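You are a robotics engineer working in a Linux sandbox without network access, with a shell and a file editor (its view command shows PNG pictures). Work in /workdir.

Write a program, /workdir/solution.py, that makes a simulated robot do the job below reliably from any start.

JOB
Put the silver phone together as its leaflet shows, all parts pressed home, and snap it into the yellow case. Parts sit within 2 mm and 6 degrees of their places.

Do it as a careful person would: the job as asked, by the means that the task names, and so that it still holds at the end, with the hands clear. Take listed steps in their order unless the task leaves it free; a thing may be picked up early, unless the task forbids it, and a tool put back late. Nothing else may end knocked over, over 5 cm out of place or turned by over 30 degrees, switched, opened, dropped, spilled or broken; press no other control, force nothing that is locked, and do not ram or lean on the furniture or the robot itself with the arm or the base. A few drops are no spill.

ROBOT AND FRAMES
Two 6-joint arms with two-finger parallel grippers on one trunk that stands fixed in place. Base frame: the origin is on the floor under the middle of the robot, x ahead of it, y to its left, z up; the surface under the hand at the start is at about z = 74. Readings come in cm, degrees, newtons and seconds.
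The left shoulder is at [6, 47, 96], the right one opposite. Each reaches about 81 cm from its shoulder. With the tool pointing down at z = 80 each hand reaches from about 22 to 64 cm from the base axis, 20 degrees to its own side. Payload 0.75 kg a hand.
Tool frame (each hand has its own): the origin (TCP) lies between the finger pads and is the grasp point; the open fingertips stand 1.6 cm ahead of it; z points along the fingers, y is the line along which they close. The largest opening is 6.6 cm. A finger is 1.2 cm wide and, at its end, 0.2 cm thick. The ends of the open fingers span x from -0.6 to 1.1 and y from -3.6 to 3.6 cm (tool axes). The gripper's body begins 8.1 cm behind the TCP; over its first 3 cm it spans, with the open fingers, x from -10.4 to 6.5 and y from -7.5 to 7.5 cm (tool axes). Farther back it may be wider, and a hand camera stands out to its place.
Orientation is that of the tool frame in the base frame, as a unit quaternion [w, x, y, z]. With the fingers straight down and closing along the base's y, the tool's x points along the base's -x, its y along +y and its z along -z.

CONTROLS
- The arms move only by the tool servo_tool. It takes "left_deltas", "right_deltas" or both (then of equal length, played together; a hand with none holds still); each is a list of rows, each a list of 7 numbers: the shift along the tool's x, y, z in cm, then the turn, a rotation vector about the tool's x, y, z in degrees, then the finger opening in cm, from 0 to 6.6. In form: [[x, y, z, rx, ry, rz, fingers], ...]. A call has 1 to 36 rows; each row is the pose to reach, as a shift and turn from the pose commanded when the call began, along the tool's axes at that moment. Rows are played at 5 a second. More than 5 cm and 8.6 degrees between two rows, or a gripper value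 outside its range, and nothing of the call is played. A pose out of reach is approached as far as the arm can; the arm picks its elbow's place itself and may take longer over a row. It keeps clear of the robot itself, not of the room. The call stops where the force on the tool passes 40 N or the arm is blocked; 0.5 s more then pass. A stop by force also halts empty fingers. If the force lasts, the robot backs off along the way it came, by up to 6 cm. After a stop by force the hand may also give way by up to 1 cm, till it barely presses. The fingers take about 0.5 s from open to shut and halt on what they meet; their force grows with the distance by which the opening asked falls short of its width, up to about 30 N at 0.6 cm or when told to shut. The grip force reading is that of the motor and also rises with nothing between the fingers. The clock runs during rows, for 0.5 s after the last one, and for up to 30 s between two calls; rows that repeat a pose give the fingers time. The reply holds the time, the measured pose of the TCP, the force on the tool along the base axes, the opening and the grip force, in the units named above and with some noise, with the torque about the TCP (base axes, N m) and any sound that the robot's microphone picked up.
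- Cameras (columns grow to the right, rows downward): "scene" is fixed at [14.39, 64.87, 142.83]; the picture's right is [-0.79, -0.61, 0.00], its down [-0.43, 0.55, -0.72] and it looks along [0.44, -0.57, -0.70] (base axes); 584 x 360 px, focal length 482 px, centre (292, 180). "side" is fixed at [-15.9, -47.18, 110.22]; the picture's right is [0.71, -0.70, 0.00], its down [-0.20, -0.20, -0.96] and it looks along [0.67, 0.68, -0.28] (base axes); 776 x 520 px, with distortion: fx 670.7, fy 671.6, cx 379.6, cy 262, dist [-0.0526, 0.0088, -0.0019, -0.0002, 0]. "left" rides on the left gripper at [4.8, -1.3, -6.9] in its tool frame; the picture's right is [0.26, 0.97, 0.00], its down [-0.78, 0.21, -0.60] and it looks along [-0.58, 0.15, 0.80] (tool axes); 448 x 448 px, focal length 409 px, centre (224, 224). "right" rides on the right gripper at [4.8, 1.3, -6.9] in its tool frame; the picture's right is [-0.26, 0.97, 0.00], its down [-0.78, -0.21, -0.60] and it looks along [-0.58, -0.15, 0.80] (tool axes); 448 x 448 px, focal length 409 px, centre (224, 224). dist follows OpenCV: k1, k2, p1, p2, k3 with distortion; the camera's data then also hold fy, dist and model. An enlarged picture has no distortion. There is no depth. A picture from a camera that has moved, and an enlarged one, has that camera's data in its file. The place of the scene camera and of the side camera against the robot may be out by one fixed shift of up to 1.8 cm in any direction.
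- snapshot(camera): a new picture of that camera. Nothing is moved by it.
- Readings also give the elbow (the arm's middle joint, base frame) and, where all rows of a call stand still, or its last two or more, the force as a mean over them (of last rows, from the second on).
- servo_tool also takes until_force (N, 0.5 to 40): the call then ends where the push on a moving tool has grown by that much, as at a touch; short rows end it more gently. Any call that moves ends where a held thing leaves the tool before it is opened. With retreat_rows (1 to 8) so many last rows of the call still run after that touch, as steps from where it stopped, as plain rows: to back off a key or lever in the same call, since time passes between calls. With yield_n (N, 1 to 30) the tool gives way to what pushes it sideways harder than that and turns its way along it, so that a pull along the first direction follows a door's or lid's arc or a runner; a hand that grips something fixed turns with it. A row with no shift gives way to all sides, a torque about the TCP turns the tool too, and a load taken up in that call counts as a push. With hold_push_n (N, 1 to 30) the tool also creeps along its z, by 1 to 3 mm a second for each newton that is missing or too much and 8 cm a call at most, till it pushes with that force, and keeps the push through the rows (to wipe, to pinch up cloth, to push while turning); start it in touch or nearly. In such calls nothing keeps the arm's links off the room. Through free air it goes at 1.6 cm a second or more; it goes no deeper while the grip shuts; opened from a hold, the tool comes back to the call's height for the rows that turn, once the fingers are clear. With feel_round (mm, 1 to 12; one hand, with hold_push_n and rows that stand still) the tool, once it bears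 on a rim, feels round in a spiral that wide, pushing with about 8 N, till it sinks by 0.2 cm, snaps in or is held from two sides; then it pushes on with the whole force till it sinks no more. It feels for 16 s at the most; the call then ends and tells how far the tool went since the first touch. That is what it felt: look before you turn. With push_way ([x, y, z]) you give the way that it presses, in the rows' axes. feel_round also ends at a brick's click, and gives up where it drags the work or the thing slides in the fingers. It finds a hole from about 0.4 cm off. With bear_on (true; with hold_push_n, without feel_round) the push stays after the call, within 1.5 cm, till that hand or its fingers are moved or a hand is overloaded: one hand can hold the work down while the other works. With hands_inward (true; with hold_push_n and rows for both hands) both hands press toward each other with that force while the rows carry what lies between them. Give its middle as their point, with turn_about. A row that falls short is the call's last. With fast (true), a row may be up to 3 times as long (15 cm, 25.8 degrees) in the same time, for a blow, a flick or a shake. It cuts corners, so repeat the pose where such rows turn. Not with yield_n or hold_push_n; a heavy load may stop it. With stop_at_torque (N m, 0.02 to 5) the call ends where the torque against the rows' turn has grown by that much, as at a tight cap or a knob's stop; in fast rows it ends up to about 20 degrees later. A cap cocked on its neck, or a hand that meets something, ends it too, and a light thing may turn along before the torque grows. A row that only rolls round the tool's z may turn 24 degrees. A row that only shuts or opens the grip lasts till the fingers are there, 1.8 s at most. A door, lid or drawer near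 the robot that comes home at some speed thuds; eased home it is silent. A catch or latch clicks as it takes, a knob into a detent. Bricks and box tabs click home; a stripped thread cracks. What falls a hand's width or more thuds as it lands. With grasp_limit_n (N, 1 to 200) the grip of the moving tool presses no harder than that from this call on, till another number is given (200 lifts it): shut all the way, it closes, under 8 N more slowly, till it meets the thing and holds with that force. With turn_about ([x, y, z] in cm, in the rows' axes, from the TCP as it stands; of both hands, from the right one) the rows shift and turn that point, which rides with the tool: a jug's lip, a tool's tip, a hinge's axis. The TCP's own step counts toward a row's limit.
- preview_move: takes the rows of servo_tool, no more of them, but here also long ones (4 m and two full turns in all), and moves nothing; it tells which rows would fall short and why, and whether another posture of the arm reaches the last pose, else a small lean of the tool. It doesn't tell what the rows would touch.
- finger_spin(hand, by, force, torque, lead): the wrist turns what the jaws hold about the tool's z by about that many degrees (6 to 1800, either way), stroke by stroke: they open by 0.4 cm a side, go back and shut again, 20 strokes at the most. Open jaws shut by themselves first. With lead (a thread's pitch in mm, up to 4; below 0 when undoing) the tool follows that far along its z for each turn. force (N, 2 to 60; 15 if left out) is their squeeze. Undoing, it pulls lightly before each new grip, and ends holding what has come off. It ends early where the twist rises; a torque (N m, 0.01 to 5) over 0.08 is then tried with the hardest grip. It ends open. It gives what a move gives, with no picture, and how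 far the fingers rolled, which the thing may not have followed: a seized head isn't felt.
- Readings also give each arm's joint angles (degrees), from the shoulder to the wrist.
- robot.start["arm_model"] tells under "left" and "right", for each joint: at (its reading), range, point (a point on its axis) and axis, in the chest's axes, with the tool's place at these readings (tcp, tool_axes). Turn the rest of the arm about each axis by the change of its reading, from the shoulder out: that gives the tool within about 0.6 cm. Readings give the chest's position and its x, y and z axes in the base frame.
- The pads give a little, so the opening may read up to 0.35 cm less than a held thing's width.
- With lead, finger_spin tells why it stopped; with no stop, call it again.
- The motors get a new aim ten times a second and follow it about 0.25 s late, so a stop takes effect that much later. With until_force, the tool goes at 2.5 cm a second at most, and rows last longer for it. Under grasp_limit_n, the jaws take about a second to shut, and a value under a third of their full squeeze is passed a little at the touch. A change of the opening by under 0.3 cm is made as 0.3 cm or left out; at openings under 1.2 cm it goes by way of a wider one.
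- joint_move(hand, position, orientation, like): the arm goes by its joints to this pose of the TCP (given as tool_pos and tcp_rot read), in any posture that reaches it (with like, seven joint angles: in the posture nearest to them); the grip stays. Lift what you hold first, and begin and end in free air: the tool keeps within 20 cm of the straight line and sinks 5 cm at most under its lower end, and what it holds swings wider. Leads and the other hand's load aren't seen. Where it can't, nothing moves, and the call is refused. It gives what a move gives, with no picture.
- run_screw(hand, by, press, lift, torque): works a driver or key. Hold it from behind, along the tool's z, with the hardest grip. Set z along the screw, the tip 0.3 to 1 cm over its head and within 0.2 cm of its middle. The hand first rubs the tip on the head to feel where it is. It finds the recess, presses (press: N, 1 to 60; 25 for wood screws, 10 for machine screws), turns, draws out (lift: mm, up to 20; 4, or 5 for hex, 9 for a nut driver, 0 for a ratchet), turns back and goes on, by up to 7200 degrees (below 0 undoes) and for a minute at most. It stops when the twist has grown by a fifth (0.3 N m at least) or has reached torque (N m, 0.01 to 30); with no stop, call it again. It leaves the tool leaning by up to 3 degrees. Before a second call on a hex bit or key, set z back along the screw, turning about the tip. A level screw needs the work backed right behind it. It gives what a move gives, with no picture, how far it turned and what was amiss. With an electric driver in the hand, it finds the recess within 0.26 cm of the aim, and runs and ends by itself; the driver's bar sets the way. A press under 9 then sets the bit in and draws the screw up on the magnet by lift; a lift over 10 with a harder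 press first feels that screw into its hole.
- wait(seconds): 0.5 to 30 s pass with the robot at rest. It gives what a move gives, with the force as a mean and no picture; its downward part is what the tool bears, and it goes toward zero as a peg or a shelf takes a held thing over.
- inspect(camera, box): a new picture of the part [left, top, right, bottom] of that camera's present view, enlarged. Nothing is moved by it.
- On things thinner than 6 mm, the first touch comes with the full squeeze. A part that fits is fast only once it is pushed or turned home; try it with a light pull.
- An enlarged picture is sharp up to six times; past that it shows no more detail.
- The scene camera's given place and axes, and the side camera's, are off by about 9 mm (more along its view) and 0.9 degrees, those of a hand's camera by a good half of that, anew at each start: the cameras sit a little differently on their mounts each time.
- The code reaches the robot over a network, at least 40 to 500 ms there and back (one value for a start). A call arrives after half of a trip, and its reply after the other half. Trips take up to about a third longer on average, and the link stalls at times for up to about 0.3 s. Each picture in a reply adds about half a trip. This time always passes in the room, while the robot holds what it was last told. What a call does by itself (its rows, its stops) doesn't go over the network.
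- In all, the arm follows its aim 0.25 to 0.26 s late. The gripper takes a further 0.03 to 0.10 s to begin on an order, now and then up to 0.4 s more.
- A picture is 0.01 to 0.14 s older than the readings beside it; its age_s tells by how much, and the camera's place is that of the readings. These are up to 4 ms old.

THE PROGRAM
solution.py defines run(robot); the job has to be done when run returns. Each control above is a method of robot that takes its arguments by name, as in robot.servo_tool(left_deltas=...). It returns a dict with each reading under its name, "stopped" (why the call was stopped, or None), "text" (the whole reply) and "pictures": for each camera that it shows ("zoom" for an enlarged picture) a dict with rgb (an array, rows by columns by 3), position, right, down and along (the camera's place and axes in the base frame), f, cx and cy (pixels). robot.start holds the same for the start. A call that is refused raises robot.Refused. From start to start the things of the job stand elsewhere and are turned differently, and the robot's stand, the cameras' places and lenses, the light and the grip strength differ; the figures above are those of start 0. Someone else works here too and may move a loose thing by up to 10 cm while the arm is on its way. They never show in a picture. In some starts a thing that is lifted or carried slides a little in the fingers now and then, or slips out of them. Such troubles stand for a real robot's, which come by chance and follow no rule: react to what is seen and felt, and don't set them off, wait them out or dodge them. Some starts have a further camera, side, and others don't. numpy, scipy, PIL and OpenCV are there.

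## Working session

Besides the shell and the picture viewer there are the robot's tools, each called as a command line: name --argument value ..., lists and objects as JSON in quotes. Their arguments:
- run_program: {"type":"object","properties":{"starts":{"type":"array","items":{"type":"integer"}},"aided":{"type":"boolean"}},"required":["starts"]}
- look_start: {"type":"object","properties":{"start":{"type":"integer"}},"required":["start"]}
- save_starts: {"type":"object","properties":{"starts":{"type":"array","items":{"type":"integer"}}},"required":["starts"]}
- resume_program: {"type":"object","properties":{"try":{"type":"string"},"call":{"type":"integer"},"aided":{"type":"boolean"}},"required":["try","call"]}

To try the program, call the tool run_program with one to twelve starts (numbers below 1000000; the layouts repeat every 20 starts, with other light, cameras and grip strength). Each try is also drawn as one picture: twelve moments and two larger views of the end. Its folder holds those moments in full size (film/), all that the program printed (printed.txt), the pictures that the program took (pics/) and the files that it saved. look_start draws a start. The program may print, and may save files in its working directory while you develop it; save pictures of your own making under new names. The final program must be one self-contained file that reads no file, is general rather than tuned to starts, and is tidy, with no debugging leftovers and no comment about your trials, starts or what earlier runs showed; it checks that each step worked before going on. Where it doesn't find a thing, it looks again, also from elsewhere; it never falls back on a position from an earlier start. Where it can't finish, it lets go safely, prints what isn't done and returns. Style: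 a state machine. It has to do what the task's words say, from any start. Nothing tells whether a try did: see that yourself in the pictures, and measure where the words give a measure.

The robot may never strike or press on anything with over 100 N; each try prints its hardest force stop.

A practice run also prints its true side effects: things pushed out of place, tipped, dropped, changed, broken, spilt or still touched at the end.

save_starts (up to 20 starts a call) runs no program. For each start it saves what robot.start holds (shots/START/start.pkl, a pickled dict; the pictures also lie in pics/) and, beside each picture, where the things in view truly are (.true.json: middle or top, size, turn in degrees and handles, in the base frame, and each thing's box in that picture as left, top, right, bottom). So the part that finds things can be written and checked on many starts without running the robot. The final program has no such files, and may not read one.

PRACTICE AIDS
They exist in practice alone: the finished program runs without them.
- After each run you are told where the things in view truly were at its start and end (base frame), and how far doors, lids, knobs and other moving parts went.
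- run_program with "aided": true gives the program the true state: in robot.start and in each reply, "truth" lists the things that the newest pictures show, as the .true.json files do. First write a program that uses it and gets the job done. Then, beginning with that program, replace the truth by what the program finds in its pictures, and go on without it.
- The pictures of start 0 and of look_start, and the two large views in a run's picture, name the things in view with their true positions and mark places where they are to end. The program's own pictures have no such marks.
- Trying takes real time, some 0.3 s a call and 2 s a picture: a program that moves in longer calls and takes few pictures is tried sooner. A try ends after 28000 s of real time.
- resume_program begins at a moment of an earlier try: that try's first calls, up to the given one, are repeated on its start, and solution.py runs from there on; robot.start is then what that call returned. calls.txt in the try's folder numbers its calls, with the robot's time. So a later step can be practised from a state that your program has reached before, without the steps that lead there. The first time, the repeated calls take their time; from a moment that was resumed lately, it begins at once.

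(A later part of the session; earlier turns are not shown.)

```bash
cd /workdir && cat src/k_job.py
```

```text
# ---------------------------------------------------------------- the job, as a state machine

SETBACKS = 12       # that are borne in one step
PRESSINGS = 3       # before a thing that won't go home is taken out again
SLIDES = 2          # before a thing that lies askew in its seat is lifted out
PUSHES = (13, 20, 26)       # newtons with which a part is pressed, one after the other until it snaps in


class Job:
    """Each state is a method that does its share of the work and gives the next state."""

    def __init__(self, robot):
        self.robot, self.bench = robot, Bench(robot)
        self.planner = Planner(self.bench)
        self.steps = [*self.bench.parts, self.bench.frame]      # the things that have yet to go into their seats
        self.plan, self.origin = None, None
        self.arm = self.bench.arms[0]
        self.setbacks, self.fumbles, self.pressings, self.slides, self.seat_brought = 0, 0, 0, 0, False
        self.flush = False      # whether the last push went all the way
        self.seat = None        # the present step's seat as last seen
        self.lie, self.shove = None, None   # the thing's pose in the seat's axes until it is touched, and where it is to slide to

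    def run(self, state=None):
        state = state or self.survey
        while state:
            try:
                state = state()
            except (Trouble, self.robot.Refused) as trouble:
                print("Setback:", trouble)
                self.setbacks += 1
                state = self.back_off if self.setbacks < SETBACKS + 3 else None

    def survey(self):
        self.bench.survey()
        return self.choose

    def choose(self):
        """Decides what is moved next: the thing whose turn it is, or one that is in its way or out of reach."""
        if not self.steps:
            return self.finish
        if self.setbacks >= SETBACKS:
            return self.give_up
        bench, planner, thing = self.bench, self.planner, self.steps[0]
        for item in bench.loose:
            needed = item in (thing, thing.base)
            if item.lost and (needed or item.T is not None) or needed and item.half_seen and not bench.lying_on(item):
                bench.seek(item)
        if self.lie is None and thing in bench.lying_on(thing.base):
            return self.check
        in_the_way = bench.lying_on(thing.base, thing) + bench.lying_on(thing)
        if in_the_way:
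            self.plan = planner.set_aside(in_the_way[0])
        else:
            seat_free = self.lie is None and not self.seat_brought
            self.plan = (seat_free and thing is bench.parts[0] and planner.bring_seat(self.steps, False)
                         or planner.transfer(thing, 12, reach=STEADY + 1)
                         or seat_free and planner.bring_seat(self.steps, True)
                         or planner.transfer(thing, 35, reach=STEADY + 1)
                         or planner.transfer(thing, 35) or planner.bring_thing(thing))
        if self.plan is None:
            thing.lost, thing.base.lost, self.lie = True, True, None
            raise Trouble("there is no way to move the " + thing.name)
        self.arm = self.plan.arm
        return self.size_up if self.plan.site is None and thing.wide and self.lie is None else self.grasp

    def size_up(self):
        """Measures a seat that the thing will hide from the camera, with the hand as it will be held there."""
        thing, planned = self.plan.thing, self.plan.goal
        self.bench.hover(self.arm, planned @ self.plan.grasp.hand, 3, OPEN)
        self.seat = self.bench.measure(self.arm, thing.base, 2) @ thing.seat
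        return self.grasp if norm(between(planned, self.seat)[:2]) < 1 else self.choose

    def grasp(self):
        bench, arm, thing, grasp = self.bench, self.arm, self.plan.thing, self.plan.grasp
        lie, self.lie = self.lie if thing is self.steps[0] else None, None
        mark, offset = (thing, np.eye(4)) if lie is None or thing.wide else (thing.base, thing.seat @ lie)      # what the camera goes by
        planned, play = thing.T, (grasp.opening - grasp.width) / 2
        bench.hover(arm, planned @ grasp.hand, 3, max(grasp.opening, 4.5))
        T = bench.measure(arm, mark, 2) @ offset
        if norm(between(planned, T) * (1, 1, 2, 0.15, 0.15, 0.1)) > 1.2 or bench.lying_on(thing):
            self.setbacks += 0.5
            return self.choose
        over = lambda height: raised(T @ grasp.hand, height)
        arm.glide(over(thing.size[2] + 0.7), grasp.opening, 1.2)
        T = bench.measure(arm, mark, 0.6, height=0.12 if mark.level else 0.25) @ offset
        if play > 0.3:
            arm.ease(over(thing.size[2] + 0.7), play / 2, 0.6, turn=2)
            arm.glide(over(0.05), stride=0.5)
        else:
            arm.glide(over(grasp.bite + 0.4), stride=0.5)
            arm.ease(over(grasp.bite + 0.25), 0.05, 0.1)
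        for _ in range(3):
            arm.ease(over(0), min(0.12, play / 2), 0.05, turn=2, tries=12)
            T = bench.follow(arm, mark, T @ inv(offset)) @ offset
            miss = arm.hand[:3, 3] - over(0)[:3, 3]
            beside = norm(miss[:2]) < 0.2 and -0.1 < miss[2] < 0.065
            if beside or miss[2] > 0.25:
                break
        self.planner.shunned.append(over(0))
        if not beside:
            raise Trouble("the fingers can't get beside the " + thing.name)
        arm.load, arm.held = thing, pose((0, between(over(0), arm.hand)[1], 0)) @ inv(arm.hand) @ T
        if lie is not None and self.shove is not None and self.plan.site is None:
            return self.slide(T @ inv(lie) @ self.shove)
        self.origin, self.fumbles = T, 0
        arm.jaws(min(grasp.opening, grasp.width + 0.4))
        arm.jaws(0, grasp_limit_n=thing.squeeze)
        if not self.holding():
            raise Trouble("the fingers missed the " + thing.name)
        covered = max(0, TRUNK_EDGE[0] - carry(T, thing.corners())[:, 0].min())
        if covered:
            arm.glide(pose((covered, 0, 0)) @ over(0.3), stride=0.8)
        arm.glide(pose((covered, 0, 0)) @ over(1.5), stride=0.8)
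        bench.rise(arm)
        self.look_at_load(0.25)
        self.planner.shunned.pop()
        return self.lower

    def slide(self, goal):
        """Pinches the thing lightly and slides it to this pose."""
        arm = self.arm
        self.slides += 1
        arm.jaws(0, grasp_limit_n=4)
        arm.ease(goal @ inv(arm.held), 0.04, 0.06, arm.held[:3, 3], tries=10)
        self.let_go(goal)
        return self.check

    def holding(self):
        return self.arm.load is not None and -0.45 < self.arm.opening - self.plan.grasp.width < 0.45 and self.arm.opening > 0.05

    def look_at_load(self, half, picture=None):
        """Measures how the thing sits between the fingers, for it may have slid."""
        arm, thing = self.arm, self.arm.load
        if not self.holding():
            raise Trouble("the " + thing.name + " has slipped out")
        picture = picture or arm.look(carry(arm.hand @ arm.held, thing.corners(0.5)))
        spread = (half, half, half / 2, 3, 3, 3)
        found = refine(picture, thing.shape, inv(arm.mount) @ arm.held, spread, half)
        if found.score < 0.8:
            plane, spread = camera_of(picture) @ inv(arm.mount) @ arm.held, (0.3, 0.3, 0.3, 9, 9, 3)
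            fits = hunt(picture, thing, plane, 1.2, 4, (-0.3, 0, 0.2), spread)
            if max(fit_.score for fit_ in [found, *fits]) < 0.65:      # it may have swung round between the fingertips
                swings = [pose(turn=rot([0, side * angle, 0])) for angle in range(6, 45, 6) for side in (1, -1)]
                fits += [refine(picture, thing.shape, inv(arm.mount) @ swing @ arm.held, spread, 0.4) for swing in swings]
            found = max([found, *fits], key=lambda f: f.merit)
        if found.score < 0.55:
            raise Trouble("the " + thing.name + " can't be made out between the fingers")
        arm.held = arm.mount @ found.T

    def lower(self):
        """Brings the thing just over its seat or site, and lets it go there."""
        bench, arm, plan, thing = self.bench, self.arm, self.plan, self.plan.thing
        seating = plan.site is None
        if seating and thing.base.lost:
            bench.seek(thing.base)
        goal = plan.goal
        over = lambda height: raised(goal, height) @ inv(arm.held)
        if seating:
            goal = self.seat = self.peek_at_seat(over(0))
        bench.hover(arm, over(0))
        self.look_at_load(0.15)
        if self.planner.strain(arm, over(0)) == math.inf and self.planner.strain(arm, goal @ plan.grasp.hand) < math.inf:
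            return self.put_back
        height = self.planner.release_height(thing, over(0), plan.grasp.width, thing.drop if seating else 0.0) + 0.06
        arm.glide(over(height + 1.0), stride=1.2)
        arm.glide(over(height + 0.1), stride=0.5)
        across, turn = (0.055 if thing.snaps else 0.04, np.clip(2.5 / thing.size.max(), 0.25, 1.2)) if seating else (0.5, 5)
        for _ in range(4):
            if seating:
                picture = arm.look(carry(goal, thing.corners(1.5)))
                self.look_at_load(0.1, picture)
                if not thing.wide:
                    goal = bench.follow(arm, thing.base, goal @ inv(thing.seat), picture) @ thing.seat
            if arm.ease(over(height), across, 0.08, arm.held[:3, 3], turn) < (0.13 if seating else 1):
                break
            if arm.hand[2, 3] > over(height + 0.15)[2, 3]:
                raise Trouble("something is in the way of the " + thing.name)
        else:
            raise Trouble("the " + thing.name + " won't come to rest over its seat")
        self.let_go(raised(goal, 0.15 * seating), not seating)
        self.pressings = self.slides = 0
        if seating:
            return self.check
        bench.rise(arm)
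        arm.jaws(OPEN)
        self.seat_brought = thing is self.steps[0].base
        bench.measure(arm, thing, 1.5)
        return self.choose

    def peek_at_seat(self, hand):
        """Looks past the load at its seat. Under a wide one, the earlier and fuller view counts if the seat hasn't moved."""
        bench, arm, thing = self.bench, self.arm, self.plan.thing
        bench.travel(arm, bench.vantage(arm, bench.above(hand), thing.base))
        seat = bench.measure(arm, thing.base, 2, arm.look(), height=0.14) @ thing.seat
        return self.seat if thing.wide and norm(between(self.seat, seat) * (1, 1, 0, 0, 0, 0.15)) < 0.3 else seat

    def let_go(self, T, level=False):
        arm, thing = self.arm, self.arm.load
        arm.jaws(max(arm.opening + LET_GO, 1.2))
        arm.load, self.flush = None, False
        self.bench.map.place(thing, T, FLAT if level else ADRIFT)
        thing.level = level
        arm.glide(raised(arm.hand, 1.5), stride=0.8)

    def check(self):
        """Looks how the thing lies in or by its seat: from two sides, unless it has snapped in."""
        bench, thing = self.bench, self.steps[0]
        self.arm, hand = self.planner.poke(thing.T @ pose((0, 0, thing.size[2])), self.arm)
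        bench.hover(self.arm, hand, 2.5, OPEN)
        self.seat, found = bench.measure_in_seat(self.arm, thing)
        self.lie = found.T
        if any(arm.snapped for arm in bench.arms) and norm(self.lie[:2, 3]) < 0.4:
            return self.next_step
        if not thing.wide:
            bench.hover(self.arm, self.planner.other_side(self.arm, hand), 2.5)
            self.seat, second = bench.measure_in_seat(self.arm, thing)
            self.lie = fuse(found, second)
        home = self.lies_within(0.15, 4, 0.6) and self.flush if thing.wide else self.lies_within(0.15, 5, 0.05) and self.pressings
        if home and not (thing.snaps and self.pressings < PRESSINGS):
            if thing.snaps:
                print("No snap was heard, but it sits flush:", thing.name)
            return self.next_step
        if self.pressings < PRESSINGS and (home or self.lies_within(*thing.slack * (1 + 0.25 * self.slides), 0.6)):
            return self.press
        return self.set_right

    def lies_within(self, offset, turn, height):
        lie = self.lie
        return np.abs(lie[:2, 3]).max() < offset and abs(yaw_of(lie)) < turn and lie[2, 3] < height and tilt_of(lie) < 18

    def set_right(self):
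        """A thing with one edge in its seat is to slide downhill against the far wall, where it drops in. Any other is lifted."""
        thing, lie = self.steps[0], self.lie
        print("Not yet in its seat:", thing.name)
        self.setbacks, self.shove = self.setbacks + 0.5, None
        if self.slides < SLIDES and self.lies_within(0.5, 10, 0.28):
            downhill = np.clip(lie[:2, 2] * thing.size[:2] / (RIB - FLOOR), -1, 1)
            self.lie, self.shove = flat(*lie[:3, 3], yaw_of(lie)), pose((*0.06 * downhill, lie[2, 3]))
        elif self.pressings and not thing.snaps and self.lies_within(0.5, 10, 0.2):     # it is wedged, and would lift the phone
            return self.press if self.pressings < PRESSINGS else self.give_up
        thing.T = thing.base.T @ thing.seat @ self.lie
        return self.choose

    def press(self):
        """Presses the thing home, harder and harder if it is one that snaps in."""
        thing = self.steps[0]
        forces = PUSHES if thing.snaps else PUSHES[self.pressings:][:1]
        self.pressings, self.flush, self.lie = self.pressings + 1, True, None
        for along in (0, -4, 4) if thing.wide and self.pressings > 1 else (0,):
            arm, hand = self.planner.poke(self.seat @ pose((along, 0, thing.size[2])), self.arm)
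            self.arm = arm
            self.bench.hover(arm, hand, 2.5, 0)
            arm.glide(raised(hand, 1.3), stride=1.2)
            arm.glide(raised(hand, 0.45), stride=0.5)
            arm.ease(raised(hand, 0.35), 0.1, 0.25, turn=5)
            for force in forces:
                low = arm.bear_down([(hand, share * (force + self.pressings)) for share in np.linspace(0, 1, 6)])
                if arm.snapped:
                    break
            self.flush &= low < hand[2, 3] + 0.11
            arm.glide(raised(hand, 2), stride=1)
            if arm.snapped:
                break
        thing.T = raised(thing.base.T @ thing.seat, 0.03)
        return self.check

    def next_step(self):
        thing = self.steps.pop(0)
        thing.base.take_in(thing)
        self.bench.loose.remove(thing)
        self.setbacks, self.pressings, self.seat_brought, self.lie, self.planner.shunned = 0, 0, False, None, []
        for arm in self.bench.arms:
            arm.snapped = False
        print("Pressed home:", thing.name)
        return self.choose

    def back_off(self):
        """After a setback: gets the hand clear, and goes on with what it still holds or starts the move anew."""
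        arm, thing, self.lie = self.arm, self.arm.load, None
        if self.bench.area is None:
            return self.survey
        if thing is not None and self.holding():
            self.bench.rise(arm)
            self.fumbles += 1
            return self.lower if self.fumbles < 3 and self.setbacks < SETBACKS else self.put_back
        if thing is not None:
            thing.T, thing.lost, arm.load, self.flush = arm.hand @ arm.held, True, None, False
            arm.jaws(arm.opening + 0.6)
        self.bench.rise(arm)
        return self.choose

    def put_back(self):
        """Sets the thing down where it was taken. If it has swung round in the fingers, that turns it back."""
        arm, thing, hand = self.arm, self.arm.load, self.origin @ self.plan.grasp.hand
        self.setbacks += 0.5
        arm.glide(raised(arm.hand, 0.2 * thing.size.max()), stride=2)
        arm.glide(raised(hand, arm.hand[2, 3] - hand[2, 3]), stride=3)
        arm.glide(raised(hand, 0.2), stride=0.5)
        self.let_go(self.origin)
        thing.lost = True
        return self.choose

    def give_up(self):
        print("Not done:", ", ".join(thing.name for thing in self.steps))
        return self.finish

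    def finish(self):
        for arm in self.bench.arms:
            self.bench.park(arm)
        if not self.steps:
            print("The phone is put together and sits in its case.")


def run(robot):
    Job(robot).run()
```

```bash
cd /workdir && cat src/i_bench.py
```

```text
# ---------------------------------------------------------------- the bench: what lies where

SURE, LIKELY, BARELY = 0.82, 0.73, 0.62     # merits of a sighting


class Lost(Trouble):
    def __init__(self, thing):
        super().__init__("the " + thing.name + " isn't where it was")
        thing.lost = True


class Bench:
    """Keeps track of the things, and takes the hands over them."""

    def __init__(self, robot):
        self.arms = [Arm(robot, side) for side in ("left", "right")]
        self.case = make_case()
        self.frame = make_frame(self.case)
        self.parts = make_parts(self.frame)
        self.battery = self.parts[-2]
        self.loose = [self.case, self.frame, *self.parts]       # things that aren't yet fast in another
        self.boards, self.pad, self.risers = [make_board(), make_board()], make_riser(self.battery.size), []
        self.map = Map(self.arms, [*self.boards, self.pad, *self.loose])
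        self.chart = Chart()
        self.area = None        # the outline of the table's part that the job takes up

    def lying(self, *apart):
        """The things whose places on the table are known."""
        carried = [arm.load for arm in self.arms]
        return [thing for thing in [*self.boards, self.pad, *self.risers, *self.loose]
                if not thing.lost and thing not in apart and thing not in carried]

    def lying_on(self, thing, *apart):
        """The loose things that lie on this one."""
        upper = []
        for other in self.lying(thing, *apart):
            area, common = cv2.intersectConvexConvex(thing.footprint(), other.footprint())
            if other in self.loose and area > 0.02:
                spot = common.reshape(-1, 2).mean(0)
                a, b = [T[2, 3] - T[:2, 2] @ (spot - T[:2, 3]) / T[2, 2] for T in (thing.T, other.T)]
                upper += [other] * bool(b - a > math.copysign(0.22, other.size.max() - thing.size.max()))
        return upper

    # Moves over the things.

    def ceiling(self):
        tops = [carry(thing.T, thing.corners())[:, 2].max() for thing in self.lying()]
        return max([TABLE + 2.0, *tops]) + 1.6

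    def rise(self, arm):
        hang = 0 if arm.load is None else arm.hand[2, 3] - carry(arm.hand @ arm.held, arm.load.corners())[:, 2].min()
        short = self.ceiling() + max(hang, 0) - arm.hand[2, 3]
        if short > 0.6:
            arm.glide(raised(arm.hand, short), stride=2)
        if not arm.aim_known:
            arm.reset_aim()

    def park(self, arm):
        if not arm.parked:
            self.move(arm, arm.berth)
            arm.parked = True

    def travel(self, arm, hand, grip=None):
        """Takes a hand to this pose, with the other hand out of its way."""
        for other in self.arms:
            if other is not arm:
                self.park(other)
        self.move(arm, hand, grip)

    def move(self, arm, hand, grip=None):
        """Takes a hand to this pose, over what lies on the table and round what stands high."""
        arm.parked = False
        if not arm.aim_known or norm(arm.hand[:2, 3] - hand[:2, 3]) > 1 or norm(between(arm.hand, hand)[3:]) > 10:
            self.rise(arm)
            for end in (arm.hand, hand):
                detour = self.room_to_turn(arm, end)
                if detour is not end:
                    arm.glide(detour, stride=3)
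        arm.glide(hand, grip, 4 if arm.load is None else 3)

    def room_to_turn(self, arm, hand):
        """This pose, or one nearer to the middle of the bench if a turn of the hand could strike something there."""
        for shift in range(0, 16, 2):
            if all(self.chart.crowding(hand @ flat(0, 0, 0, turn)) < 1 for turn in range(0, 360, 45)):
                break
            way = self.area.mean(0) - hand[:2, 3]
            moved = pose((*2 * way / norm(way), 0)) @ hand
            hand = hand if arm.angles_for(moved, 4) is None else moved
        return hand

    def above(self, hand, height=3):
        return raised(hand, max(height, self.ceiling() + 0.3 - hand[2, 3]))

    def hover(self, arm, hand, height=3, grip=None):
        self.travel(arm, self.above(hand, height), grip)

    def peer(self, point, distance, swing=0.0, arm=None):
        """A picture of this spot, taken with the hand that is best placed for it."""
        for arm in [arm] if arm else sorted(self.arms, key=lambda a: norm(a.shoulder - point) + 30 * (a.load is not None)):
            for farther in (0, 5, 10):
                hand = arm.viewpoint(point, distance + farther, swing * np.sign(arm.shoulder[1]))
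                if hand is not None and self.chart.crowding(hand) < 0.5:
                    self.travel(arm, hand, OPEN if arm.load is None else None)
                    picture = arm.look()
                    if self.area is not None:
                        self.chart.note(self.shaded(picture), self.lying())
                    return picture
        return None

    def vantage(self, arm, hand, thing):
        """A pose beside this one from which the hand's camera sees much of the thing, past the fingers and their load."""
        picture = self.shaded(arm.adopt(copy.deepcopy(arm.lens)))
        facing = thing.shape.out[:, :2] ** 2

        def worth(view):
            shown = picture.shows(picture.project(carry(inv(view @ arm.mount) @ thing.T, thing.shape.top)))
            return min(0.4, *(shown @ facing / facing.sum(0))) - 0.012 * norm(view[:3, 3] - hand[:3, 3])

        views = [pose(hand[:3, :3] @ (x, y, 0) * (1, 1, 0)) @ hand for x in (-3, 0, 2, 4, 7) for y in (-6, -3, 0, 3, 6)]
        return next((view for view in sorted(views, key=worth, reverse=True)
                     if arm.angles_for(view, 8) is not None and self.chart.crowding(view) < 0.5), hand)

    # Sightings.

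    def shaded(self, picture, things=()):
        """The picture without these things, and without what the hand holds."""
        picture, arm = copy.copy(picture), picture.arm
        picture.clear = picture.clear.copy()
        for thing in things:
            picture.cover(carry(inv(camera_of(picture)) @ thing.T, thing.corners(0.08)), 2)
        if arm.load is not None:
            picture.cover(carry(inv(arm.mount) @ arm.held, arm.load.corners(0.03)), 2)
        return picture

    def ground(self, T):
        """The height of the table, board or riser on which a thing with about this pose may lie flat."""
        spot = tuple(map(float, T[:2, 3]))
        if all(cv2.pointPolygonTest(board.footprint(), spot, False) < 0 for board in self.boards):
            return TABLE
        return TABLE + min((BOARD_TOP, RISER_TOP), key=lambda z: abs(TABLE + z - T[2, 3]))

    def note(self, picture, thing, found):
        """Takes a sighting into the map, and gives the pose that it shows."""
        T = camera_of(picture) @ found.T
        level, size = self.ground(T), thing.size.max()
        borne = any(cv2.intersectConvexConvex(thing.footprint(0, T), other.footprint())[0] > 0.02
                    for other in self.lying(thing) if other in self.loose and other.size.max() > size)
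        lies_flat = not borne and abs(T[2, 3] - level) < 0.22 + 0.6 / size and tilt_of(T) < 1.2 + 6 / size
        moved = thing.lost or not (lies_flat and thing.level) or abs(thing.T[2, 3] - level) > 0.2 or np.any(
            np.abs(between(thing.T, T)[[0, 1, 5]]) > 3 * self.map.spread(picture.arm, picture.q, thing)[[0, 1, 5]] + (0, 0, 1))
        if not moved:
            self.map.loosen(thing, (0.1, 0.1, 0, 0, 0, 0.5))
        elif lies_flat:
            self.map.place(thing, flat(T[0, 3], T[1, 3], level, yaw_of(T)), FLAT)
        else:
            self.map.place(thing, T, ADRIFT)
        self.map.learn(picture.arm, picture.q, thing, found)
        thing.lost, thing.level = False, lies_flat
        return camera_of(picture) @ found.T

    def match(self, picture, thing, half, height, under=None):
        """The fit of a thing that should be within 'half' cm of where it was, and within 'height' cm as high.

        A part that has been laid in its seat there is named as 'under'."""
        picture = self.shaded(picture, self.lying_on(thing, under))
        shape = thing.shape if under is None else Shape(thing.outlines_beside(under), thing.spacing, thing.blocks)
        tilt = 0.4 if thing.level else 4
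        lifts, spread = (-height, 0, height) if height > 0.15 else (0,), (0.3, 0.3, 0.6 * height, tilt, tilt, 3)
        unmoved = refine(picture, shape, inv(camera_of(picture)) @ thing.T, spread, 0.2)
        fits = hunt(picture, thing, thing.T, half, 3 + 2 * half, lifts, spread, 2, shape=shape)
        found = max([unmoved, *fits], key=lambda f: f.merit + 0.02 * (f is unmoved))
        if found.score < 0.6 or found.seen < 0.06:
            raise Lost(thing)
        return found

    def measure(self, arm, thing, half, picture=None, under=None, height=0.25):
        """The pose of a thing under the hand."""
        picture = picture or arm.look(carry(thing.T, thing.corners(half)))
        return self.note(picture, thing, self.match(picture, thing, half, height, under))

    def measure_in_seat(self, arm, thing):
        """The pose of a thing's seat, and a fit of the thing that is given in the seat's axes."""
        base, lie = thing.base, inv(thing.base.T) @ thing.T
        picture = arm.look(carry(thing.T, thing.corners(2)))
        under = thing if norm(between(thing.seat, lie)[:2]) < 0.7 else None
        T = self.measure(arm, base, 1, picture, under) if base.outlines_beside(thing) else base.T
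        thing.T = T @ lie
        found = self.match(picture, thing, 1, 0.12)
        return T @ thing.seat, replace(found, T=inv(T @ thing.seat) @ self.note(picture, thing, found))

    def follow(self, arm, thing, T, picture=None):
        """Mends a pose that this hand has only just measured, by whatever a new picture shows of the thing."""
        picture = self.shaded(picture or arm.look(carry(T, thing.corners(0.5))), self.lying_on(thing))
        tilt = 0.3 if thing.level else 2
        found = refine(picture, thing.shape, inv(camera_of(picture)) @ T, (0.08, 0.08, 0.05, tilt, tilt, 0.5), 0.15)
        if found.seen < 0.04:
            return T
        return camera_of(picture) @ found.T if found.score > 0.65 else self.measure(arm, thing, 0.8, picture)

    def pick_out(self, picture, thing, plane, half):
        """Looks for the thing in a picture that was just taken, and closer in enlarged ones. Gives its sightings."""
        sightings, picture = [], self.shaded(picture)
        for rough in hunt(picture, thing, plane, half, 180, (0,), ADRIFT * (1, 1, 0.6, 1, 1, 1), 4):
            T = camera_of(picture) @ rough.T
            taken = any(np.all(np.abs(between(other.T, T)[:2]) < other.size[:2] / 2) for other in self.lying(thing)
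                        if other in self.loose and other.size.max() < 5.5 and thing.size.max() < 5.5)
            if rough.merit < 0.25 or taken or not TABLE - 1.5 < T[2, 3] < TABLE + 3:
                continue
            zoom = self.shaded(picture.arm.look(carry(T, thing.corners(0.7))))
            fits = [refine(zoom, thing.shape, inv(camera_of(zoom)) @ T, ADRIFT, 0.3)]
            fits += hunt(zoom, thing, flat(*T[:3, 3], yaw_of(T)), 0.8, 180 if thing.size.max() < 3 else 6, (-0.5, 0.5), ADRIFT, 2)
            found = right_way_round(zoom, thing, max(fits, key=lambda f: f.merit), ADRIFT)
            T = camera_of(zoom) @ found.T
            if TABLE - 0.7 < T[2, 3] < TABLE + 2.5 and tilt_of(T) < 35:
                sightings.append((zoom, found))
                if found.merit > SURE:
                    break
        return sightings

    def trust(self, thing, sightings, least):
        """Notes the best of these sightings if it has that merit."""
        picture, found = max(sightings, key=lambda sighting: sighting[1].merit, default=(None, None))
        if found and found.merit > least:
            self.note(picture, thing, found)
            thing.half_seen = False
        return bool(found and found.merit > least)

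    def seek(self, thing):
        """Looks for a thing round where it was last seen, and then all over the bench."""
        distance, pitch = (26, 13) if thing.size.max() < 5.5 else (33, 16)
        low, high = self.area.min(0) - 3, self.area.max(0) + 3
        last = (low + high) / 2 if thing.T is None else thing.T[:2, 3]
        lines = [np.linspace(a + pitch / 2, b - pitch / 2, math.ceil((b - a) / pitch)) for a, b in zip(low, high)]
        spots = sorted(itertools.product(*lines), key=lambda spot: norm(spot - last))
        views = [(0, last), (-50, last), (50, last), *[(swing, spot) for swing in (0, -50) for spot in spots]]
        sightings = []
        for count, (swing, spot) in enumerate(views):
            picture = self.peer(np.array([*spot, TABLE + 0.6]), distance, swing)
            sightings += self.pick_out(picture, thing, pose((*spot, TABLE + 0.6)), distance / 2) if picture else []
            least = np.interp(count, (0, 2, len(spots) + 2), (SURE, LIKELY, BARELY)) if thing.size.max() < 5.5 else BARELY
            if self.trust(thing, sightings, least):
                return
        raise Trouble("the " + thing.name + " is nowhere to be seen")

    # The first look round.

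    def survey(self):
        for arm in self.arms:
            self.park(arm)
        pictures = [self.peer(np.array([x, math.copysign(y, arm.shoulder[1]), TABLE]), 40, arm=arm)
                    for arm in self.arms for x, y in ((33, 6), (50, 6), (50, 28), (33, 28))]
        pictures = [picture for picture in pictures if picture]
        self.find_boards(pictures)
        for thing in (self.frame, self.case, self.battery):
            self.find_roughly(pictures, thing)
        self.take_stock(pictures)
        small = [part for part in self.parts if part is not self.battery]
        for swing, board in itertools.product((-55, 35), sorted(self.boards, key=lambda b: b.T[1, 3])):
            picture = self.peer(board.T[:3, 3], 29, swing)
            found = refine(picture, board.shape, inv(camera_of(picture)) @ board.T, ADRIFT, 0.8)
            if found.score > 0.8:
                self.map.learn(picture.arm, picture.q, board, found)
            self.find_on_board(picture, board, small)
        for thing in (self.battery, self.case, self.frame):
            self.seek(thing)
        for thing in (self.battery, self.case, self.frame):
            thing.half_seen = bool(self.lying_on(thing))
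        self.take_stock(pictures)

    def take_stock(self, pictures):
        self.area = cv2.convexHull(np.vstack([thing.footprint() for thing in self.lying()])).reshape(-1, 2)
        for picture in pictures:
            self.chart.note(picture, self.lying())

    def find_boards(self, pictures):
        """Finds the two boards. They lie flat, so each sight of them tells how the arm errs."""
        sightings = [(found, picture) for picture in pictures
                     for found in hunt(picture, self.boards[0], pose(middle_of(picture)), 20, 45, (-2, 0, 2), (2, 2, 2.5, 5, 5, 5), 3, 2.2)
                     if found.score > 0.84 and found.seen > 0.45]
        used = set()
        for found, picture in sorted(sightings, key=lambda s: -s[0].merit):
            T = camera_of(picture) @ found.T
            board = next((b for b in self.boards if b.lost or norm(b.T[:2, 3] - T[:2, 3]) < 8), None)
            if board is None or (board, picture) in used:
                continue
            used.add((board, picture))
            if board.lost:
                self.map.place(board, flat(T[0, 3], T[1, 3], TABLE, yaw_of(T)), (4, 4, 0.02, 0.05, 0.05, 10))
                board.lost = False
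            turn = flat(0, 0, 0, 90 * round((yaw_of(board.T) - yaw_of(T)) / 90))
            self.map.learn(picture.arm, picture.q, board, refine(picture, board.shape, found.T @ turn, (1, 1, 1, 3, 3, 3), 0.15))
        if any(board.lost for board in self.boards):
            raise Trouble("the parts boards weren't found")

    def find_roughly(self, pictures, thing):
        """Notes where the thing seems to be, for a closer look."""
        middle, best = np.mean([board.T[:2, 3] for board in self.boards], axis=0), 0.4
        for picture in sorted(pictures, key=lambda p: norm(middle_of(p)[:2] - middle)):
            for found in hunt(picture, thing, pose(middle_of(picture)), 22, 180, (0.2,), ADRIFT, 2):
                T = camera_of(picture) @ found.T
                if found.merit > best and np.all(np.abs(T[:2, 3] - middle) < (25, 36)):
                    best, thing.T = found.merit, T
            if best > 0.88:
                break

    def find_on_board(self, picture, board, parts):
        """Picks out those of the parts that lie on this board, and the risers there."""
        for part in sorted(parts, key=lambda p: -p.size.max()):
            sightings = self.pick_out(picture, part, raised(board.T, RISER_TOP), 8.5) if part.lost else []
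            sightings = [(zoom, self.on_riser(zoom, part, found)) for zoom, found in sightings]
            if self.trust(part, sightings, LIKELY - 0.05) and part.T[2, 3] > TABLE + 1:
                riser = make_riser(part.size)
                riser.T, riser.lost = flat(*part.T[:2, 3], TABLE + BOARD_TOP, yaw_of(part.T)), False
                self.risers.append(riser)
        if self.pad.lost:
            fits = hunt(picture, self.pad, raised(board.T, BOARD_TOP), 6.5, 90, (0,), FLAT, 1)
            if fits and fits[0].merit > 0.55:
                self.note(picture, self.pad, fits[0])

    @staticmethod
    def on_riser(picture, thing, found):
        """This fit of a thing, or one that has it flat on a riser if that is nearly as good."""
        camera = camera_of(picture)
        eye, T = camera[:3, 3], camera @ found.T
        spot = eye + (T[:3, 3] - eye) * (TABLE + RISER_TOP - eye[2]) / (T[2, 3] - eye[2])
        level = refine(picture, thing.shape, inv(camera) @ flat(*spot, yaw_of(T)), FLAT, 0.1)
        return level if level.merit > max(found.merit - 0.12, LIKELY - 0.05) else found
```

```bash
cd /workdir && cat src/j_plan.py src/h_chart.py src/g_find.py
```

```text
# ---------------------------------------------------------------- which hand takes a thing, how, and where to

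UTMOST = 59.5       # the wrist's greatest distance from the shoulder in fetching a thing
REACH = 58.0        # and in putting it down
STEADY = 54.0       # the distance up to which the arm is steady enough for fine work
SPARE = 7           # degrees that a plan leaves to the joints
BODY = np.array([(x, y, -9.7) for x in (-10.8, 6.6) for y in (-7.5, 7.5)])      # corners of the gripper's body
FINGER = np.array([(x, y, -h) for h in (0, 0.08, 0.16, 0.25, 0.4, 0.6, 0.85, 1.2, 1.7, 2.4)
                   for x in np.linspace(-TIP_HALF + FAR_EDGE[0] * h, TIP_HALF + OUTER_EDGE[0] * h, 9 if h == 0 else 5)
                   for y in (0, TIP_THICK + OUTER_EDGE[1] * h)])
LET_GO = 0.35       # by how much the jaws open to let a thing go


@dataclass
class Plan:
    thing: Thing
    arm: Arm
    grasp: Grasp
    cost: float
    site: np.ndarray = None     # where the thing is to be put down, unless that is its seat

    @property
    def goal(self):
        return self.thing.base.T @ self.thing.seat if self.site is None else self.site


class Planner:
    def __init__(self, bench):
        self.bench = bench
        self.shunned = []       # poses in which a hand has failed to take a thing

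    def clearance(self, hand, width, opening, thing, margin, brush=0.0):
        """How high the fingers stay, as they close, over whatever lies within the margin of them, this thing apart.

        Their slanting backs may push things aside by 'brush' cm."""
        tips = [FINGER[FINGER[:, 2] == 0] + (0, y, 0) for y in np.arange(width / 2, opening / 2, 0.25)]
        finger = np.vstack([*tips, FINGER + (0, opening / 2, 0)])
        margins = np.tile(np.interp(-finger[:, 2], (0, 0.25), (margin, margin - brush)), 2)[:, None, None]
        points = carry(hand, np.r_[finger, finger * (1, -1, 1)])
        least = points[:, 2].min() - TABLE
        for other in self.bench.lying(thing):
            if norm(other.T[:2, 3] - hand[:2, 3]) < norm(other.size) / 2 + opening / 2 + 3:
                inside, solids = carry(inv(other.T), points)[:, None], np.array(other.solids)
                over = (np.maximum(solids[:, 0] - inside, inside - solids[:, 1]) < margins)[..., :2].all(2)
                least = min(least, np.where(over, inside[..., 2] - solids[:, 1, 2], np.inf).min())
        return least

    def release_height(self, thing, hand, width, least):
        """The least height over this pose at which the fingers can open without touching anything."""
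        return float(np.clip(0.03 - self.clearance(hand, width, width + LET_GO - 0.05, thing, 0.04), least, least + 1.5))

    def strain(self, arm, hand):
        """What speaks against this pose: a stretched arm, or a gripper that hangs low or comes near to something."""
        body = carry(hand, BODY)
        if arm.stretch(hand) > UTMOST or body[:, 2].min() < TABLE + 2.5 or off_trunk(hand @ inv(TIP)) < 0:
            return math.inf
        low, stretch = max(0, TABLE + 4.5 - body[:, 2].min()), arm.stretch(hand)
        return self.bench.chart.crowding(hand) + 3 * low + 0.05 * max(0, stretch - STEADY + 2) ** 2 + 2 * max(0, stretch - REACH)

    @staticmethod
    def reaches(arm, hand):
        return all(arm.angles_for(raised(hand, z), SPARE) is not None for z in (0, 4))

    def transfer(self, thing, lean, site=None, reach=REACH):
        """The best way to take the thing to this site, or to its seat, leaning and reaching there no more than that."""
        best = Plan(thing, None, None, math.inf, site)
        goal = best.goal
        options = [(grasp.cost + self.strain(arm, thing.T @ grasp.hand) + self.strain(arm, goal @ grasp.hand), arm, grasp)
                   for arm in self.bench.arms for grasp in thing.grasps
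                   if abs(grasp.lean) <= lean and arm.stretch(goal @ grasp.hand) <= reach]
        for cost, arm, grasp in sorted(options, key=lambda option: option[0]):
            if cost >= best.cost:
                break
            lift = max(0, 0.04 - self.clearance(thing.T @ grasp.hand, grasp.width, grasp.opening, thing, 0.06, 0.12))
            if lift > grasp.bite - 0.03:
                continue
            grasp = replace(grasp, hand=raised(grasp.hand, lift), bite=grasp.bite - lift)
            take, put = thing.T @ grasp.hand, goal @ grasp.hand
            cost += np.interp(grasp.bite, (0.03, 0.12, 0.18, 0.23, 0.28, 0.4), (16, 8, 4, 1.5, 0.3, 0))
            cost += 3 * np.clip(-0.1 - self.clearance(take, grasp.width, grasp.opening, thing, 0.25), 0, 0.3)
            cost += 2 * sum(norm(between(take, old) * (1, 1, 3, 0.1, 0.1, 0.1)) < 0.7 for old in self.shunned)
            if cost < best.cost and self.reaches(arm, take) and self.reaches(arm, put):
                if site is None:
                    cost += 5 * (self.release_height(thing, put, grasp.width, thing.drop) - thing.drop)
                best = min(best, Plan(thing, arm, grasp, cost, site), key=lambda plan: plan.cost)
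        return best if best.arm else None

    def sites(self, thing, arms):
        """Free places within these arms' reach where the thing could be put down, each with a cost for being cramped."""
        taken = cells_in(*[other.footprint() for other in self.bench.lying(thing)])
        free = reshaped(self.bench.chart.bare, cv2.MORPH_CLOSE, CELL) & ~taken
        room = CELL * cv2.distanceTransform(np.pad(free, 1).astype(np.uint8), cv2.DIST_L2, 5)[1:-1, 1:-1]
        spots = GRID[::3, ::3][room[::3, ::3] > thing.size[:2].min() / 2]
        spots = spots[[self.span(arms, pose((*spot, TABLE))) < REACH + 4 for spot in spots]]
        points = np.stack(np.meshgrid(*[np.linspace(-s / 2, s / 2, int(s) + 2) for s in thing.size[:2]]), -1).reshape(-1, 2)
        for yaw in yaw_of(thing.T) + np.arange(0, 360, 20):
            gaps = at_spots(room, spots[:, None] + points @ rot([0, 0, yaw])[:2, :2].T).min(1)
            for spot, gap in zip(spots[gaps > 0.9], gaps[gaps > 0.9]):
                yield 0.6 * max(0, 2 - gap), flat(*spot, TABLE, yaw)

    def shift(self, thing, drawback, sequel=lambda site: 0):
        """A plan that takes the thing to the free place with the least drawback, and with the cheapest sequel."""
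        ranked = [(cost + drawback(site) + 0.02 * norm(site[:2, 3] - thing.T[:2, 3]) + 0.004 * abs(yaw_of(site @ inv(thing.T))), site)
                  for cost, site in self.sites(thing, self.takers(thing, 35))]
        ranked.sort(key=lambda entry: entry[0])
        plans = []
        for cost, site in ranked[:12] + ranked[12:200:8] + ranked[200:1000:40] + ranked[1000::200]:
            plan = self.transfer(thing, 35, site)
            cost += plan.cost + sequel(site) if plan else math.inf
            if cost < math.inf:
                plans.append((cost, plan))
                if len(plans) == 8:
                    break
        return min(plans, key=lambda entry: entry[0])[1] if plans else None

    def takers(self, thing, lean):
        """The arms that can reach the thing."""
        return [arm for arm in self.bench.arms
                if any(abs(grasp.lean) <= lean and self.strain(arm, thing.T @ grasp.hand) < math.inf for grasp in thing.grasps)]

    @staticmethod
    def span(arms, T):
        """How far the nearest of these arms has to stretch to work upright at this place."""
        return min((norm(T[:3, 3] + (0, 0, 21.6) - arm.shoulder) for arm in arms), default=math.inf)

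    def awkward(self, arms, T):
        """How ill this place suits these arms: it may be far from them, or too near the trunk."""
        return float(np.interp(self.span(arms, T), (48, 52, STEADY, REACH, 66), (0, 0.3, 1, 2.5, 5)) + max(0, 28.5 - T[0, 3]))

    def set_aside(self, thing):
        frame = self.bench.frame.T
        arms = [arm for arm in self.bench.arms if self.span([arm], frame) < REACH] or self.bench.arms
        return self.shift(thing, lambda site: self.awkward(arms, site) - 0.1 * min(15, norm(site[:2, 3] - frame[:2, 3])))

    def bring_seat(self, steps, urgent):
        """A plan that brings the seats of these steps to the arms that can take their things, the first above all if that is urgent."""
        thing = steps[0]
        needs = [(self.takers(part, 35 if part is thing else 24) or self.bench.arms, part.seat, 3 if urgent and part is thing else 0.5)
                 for part in steps if part.base is thing.base and not part.lost]

        def drawback(site):
            return sum(weight * self.awkward(arms, site @ seat) for arms, seat, weight in needs)

        def sequel(site):
            plan = self.transfer(thing, 35, site @ thing.seat)
            return plan.cost if plan else math.inf

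        plan = self.shift(thing.base, drawback, sequel)
        return plan if plan and drawback(plan.site) < drawback(thing.base.T) - 1.2 else None

    def bring_thing(self, thing):
        """A plan that takes the thing to where an arm that works at its seat can reach it."""
        seat = thing.base.T @ thing.seat
        nearest = min(self.bench.arms, key=lambda arm: self.span([arm], seat))
        return self.shift(thing, lambda site: self.awkward([nearest], site))

    def poke(self, T, arm):
        """The hand, and its pose, that best presses at this place."""
        options = []
        for other, turn, lean in itertools.product(self.bench.arms, (0, 90, 180, 270), LEANS):
            tilt = pose((0, 0, TIP_HALF * abs(math.sin(math.radians(lean)))), rot([0, lean, 0]))
            hand = flat(*T[:3, 3], yaw_of(T) + turn) @ tilt @ DOWN
            effort = 0.004 * norm(between(other.hand, hand)[3:]) + 0.5 * (other is not arm)
            options.append((self.strain(other, hand) + 0.1 * abs(lean) + effort, other, hand))
        for cost, other, hand in sorted(options, key=lambda option: option[0]):
            if cost < math.inf and self.reaches(other, hand):
                return other, hand
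        raise Trouble("no hand can press there")

    def other_side(self, arm, hand):
        """This pose, turned about the fingers as far as the arm allows."""
        turned = [hand @ flat(0, 0, 0, side * turn) for turn in (150, 120, 90, 60, 30) for side in (1, -1)]
        return next((view for view in turned if self.strain(arm, view) < 0.8 and self.reaches(arm, view)), hand)


# ---------------------------------------------------------------- the table, and what else stands on it

CELL = 0.5      # the pitch of a grid over the table
GRID = np.mgrid[12:80:CELL, -60:60:CELL].transpose(1, 2, 0)
TALL = 20.0             # how high a strange thing is taken to stand
LEAFLET_SLOPE = 1.3     # the leaflet is a white card that leans back
BERTHS = {0: 4, 1: 2, 2: 0.8, 3.5: 0.12}      # the cost of each point of a hand that comes within so many cm of them
HULL = np.array([(x, y * side, z) for side in (1, -1) for x, y, z in [(0, 3.6, 0), (0, 6, -5), (6.5, 2, -8.5)] + [
    (x, y, z) for z in (-9.7, -15) for x, y in [(6.5, 3), (2.5, 8), (-2.5, 8), (-6.2, 3), (-10.8, 2), (0, 4)]]])


def cells_in(*outlines):
    cells = np.zeros(GRID.shape[:2], np.uint8)
    for outline in outlines:
        cv2.fillConvexPoly(cells, np.round((outline - GRID[0, 0])[:, ::-1] / CELL * 16).astype(np.int32), 1, shift=4)
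    return cells > 0


def at_spots(values, spots):
    cells = np.round((spots - GRID[0, 0]) / CELL).astype(int).clip(0, np.array(GRID.shape[:2]) - 1)
    return values[cells[..., 0], cells[..., 1]]


def reshaped(values, how, radius):
    size = 2 * round(radius / CELL) + 1
    kernel = cv2.getStructuringElement(cv2.MORPH_ELLIPSE, (size, size))
    return cv2.morphologyEx(values.astype(np.float32), how, kernel).astype(values.dtype)


class Chart:
    """Where the pictures have shown the table to be bare, the job's own things apart, and how high other things may stand."""

    def __init__(self):
        self.bare = np.zeros(GRID.shape[:2], bool)      # at the last look
        self.low = self.bare.copy()                     # at any look
        self.shade = np.zeros(GRID.shape[:2])           # brightness against the table's; 0 where it hasn't been seen
        self.skylines = {}

    def note(self, picture, things):
        own = cells_in(*[thing.footprint(1.2) for thing in things])
        area = cells_in(cv2.convexHull(np.vstack([thing.footprint(5) for thing in things])).reshape(-1, 2))
        spots = np.dstack([GRID, np.full(own.shape, TABLE)]).reshape(-1, 3)
        pixels = picture.project(carry(inv(camera_of(picture)), spots))
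        shown = picture.shows(pixels).reshape(own.shape)
        if np.sum(shown & area & ~own) < 100:
            return
        colour = picture.blurred(1)[tuple(pixels[shown.ravel()].astype(int).T[::-1])] + 3
        table = np.median(colour[(area & ~own)[shown]], axis=0)
        self.shade[shown] = colour.sum(1) / table.sum()
        self.bare[shown] = np.linalg.norm(colour / colour.sum(1, keepdims=True) - table / table.sum(), axis=1) < 0.06
        self.bare = self.bare & (self.shade > 0.55) | own
        self.low |= self.bare

        strange = reshaped((self.shade > 0) & ~self.low & (np.cumsum(self.low, axis=0) > 4), cv2.MORPH_OPEN, 1)
        leaflet = strange & reshaped(strange & (self.shade > 1.3), cv2.MORPH_CLOSE, 6)
        tall = reshaped(strange & ~leaflet, cv2.MORPH_OPEN, 1)
        tall |= reshaped(tall, cv2.MORPH_DILATE, 6) & (self.shade == 0)
        heights = np.maximum(TALL * tall, LEAFLET_SLOPE * CELL * np.cumsum(leaflet, axis=0) * leaflet)
        self.skylines = {berth: reshaped(heights, cv2.MORPH_DILATE, berth) for berth in BERTHS}

    def crowding(self, hand):
        """The cost of bringing a hand this near to things that stand high."""
        points = carry(hand, HULL)
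        heights = np.maximum(points[:, 2] - TABLE, 1.5)
        return sum(BERTHS[berth] * np.sum(heights < at_spots(skyline, points[:, :2])) for berth, skyline in self.skylines.items())


# ---------------------------------------------------------------- finding things in a hand's pictures

ADRIFT = np.array([1.5, 1.5, 0.8, 8, 8, 6])     # how little is known of a thing that may lie on others
FLAT = np.array([1.5, 1.5, 0.03, 0.1, 0.1, 6])  # and of one that lies flat on something known


def camera_of(picture):
    return picture.arm.hand_at(picture.q) @ picture.arm.mount


def middle_of(picture):
    """The spot of the table in the middle of the picture."""
    C = camera_of(picture)
    return C[:3, 3] + C[:3, 2] * (TABLE - C[2, 3]) / C[2, 2]


def refine(picture, shape, guess, spread, reach):
    """Fits the shape from this guess, whose edges may be 'reach' cm out."""
    finest = max(0.02, 1.5 * guess[2, 3] / picture.f)
    steps = max(3, math.ceil(math.log(max(reach, finest) / finest) / math.log(1.7)) + 1)
    return fit([picture], shape, guess, spread, np.geomspace(max(reach, finest), finest, steps))


def hunt(picture, thing, plane, half, swing, lifts, spread, count=3, coarse=1.0, shape=None):
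    """Fits of the thing, the best first, within 'half' cm and 'swing' degrees of a pose on or near a plane (base frame)."""
    shape, plane = shape or thing.shape, inv(camera_of(picture)) @ plane
    cell = coarse * max(0.04 + 0.012 * thing.size.max() * min(1, half / 3), 1.6 * norm(plane[:3, 3]) / picture.f)
    step = math.degrees(3.5 * cell / norm(thing.size[:2]))
    swing = min(swing, thing.turns / 2)
    yaws = np.linspace(-swing, swing, 2 * math.ceil(swing / step) + 1)
    seeds = [seed for lift in lifts for seed in search(picture, shape, plane @ pose((0, 0, lift)), half, yaws, cell, count)]
    seeds.sort(key=lambda seed: -seed[0])
    fits = [refine(picture, shape, T, spread, 2.5 * cell) for _, T in seeds[:count + len(lifts) // 2] if T[2, 3] > 3]
    return sorted(fits, key=lambda found: -found.merit)


def right_way_round(picture, thing, found, spread):
    """The best of the ways in which the thing's outline could lie there."""
    square = thing.size[0] < 1.4 * thing.size[1] and thing.size[1] < 1.4 * thing.size[0]
    turns = [turn for turn in range(0, thing.turns, 90 if square else 180) if turn]
    twins = [refine(picture, thing.shape, found.T @ flat(0, 0, 0, turn), spread, 0.12) for turn in turns]
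    as_before = lambda twin: thing.T is not None and not thing.half_seen and abs(yaw_of(inv(thing.T) @ camera_of(picture) @ twin.T)) < 45
    return max([found] + twins, key=lambda twin: twin.merit + 0.04 * as_before(twin))
```

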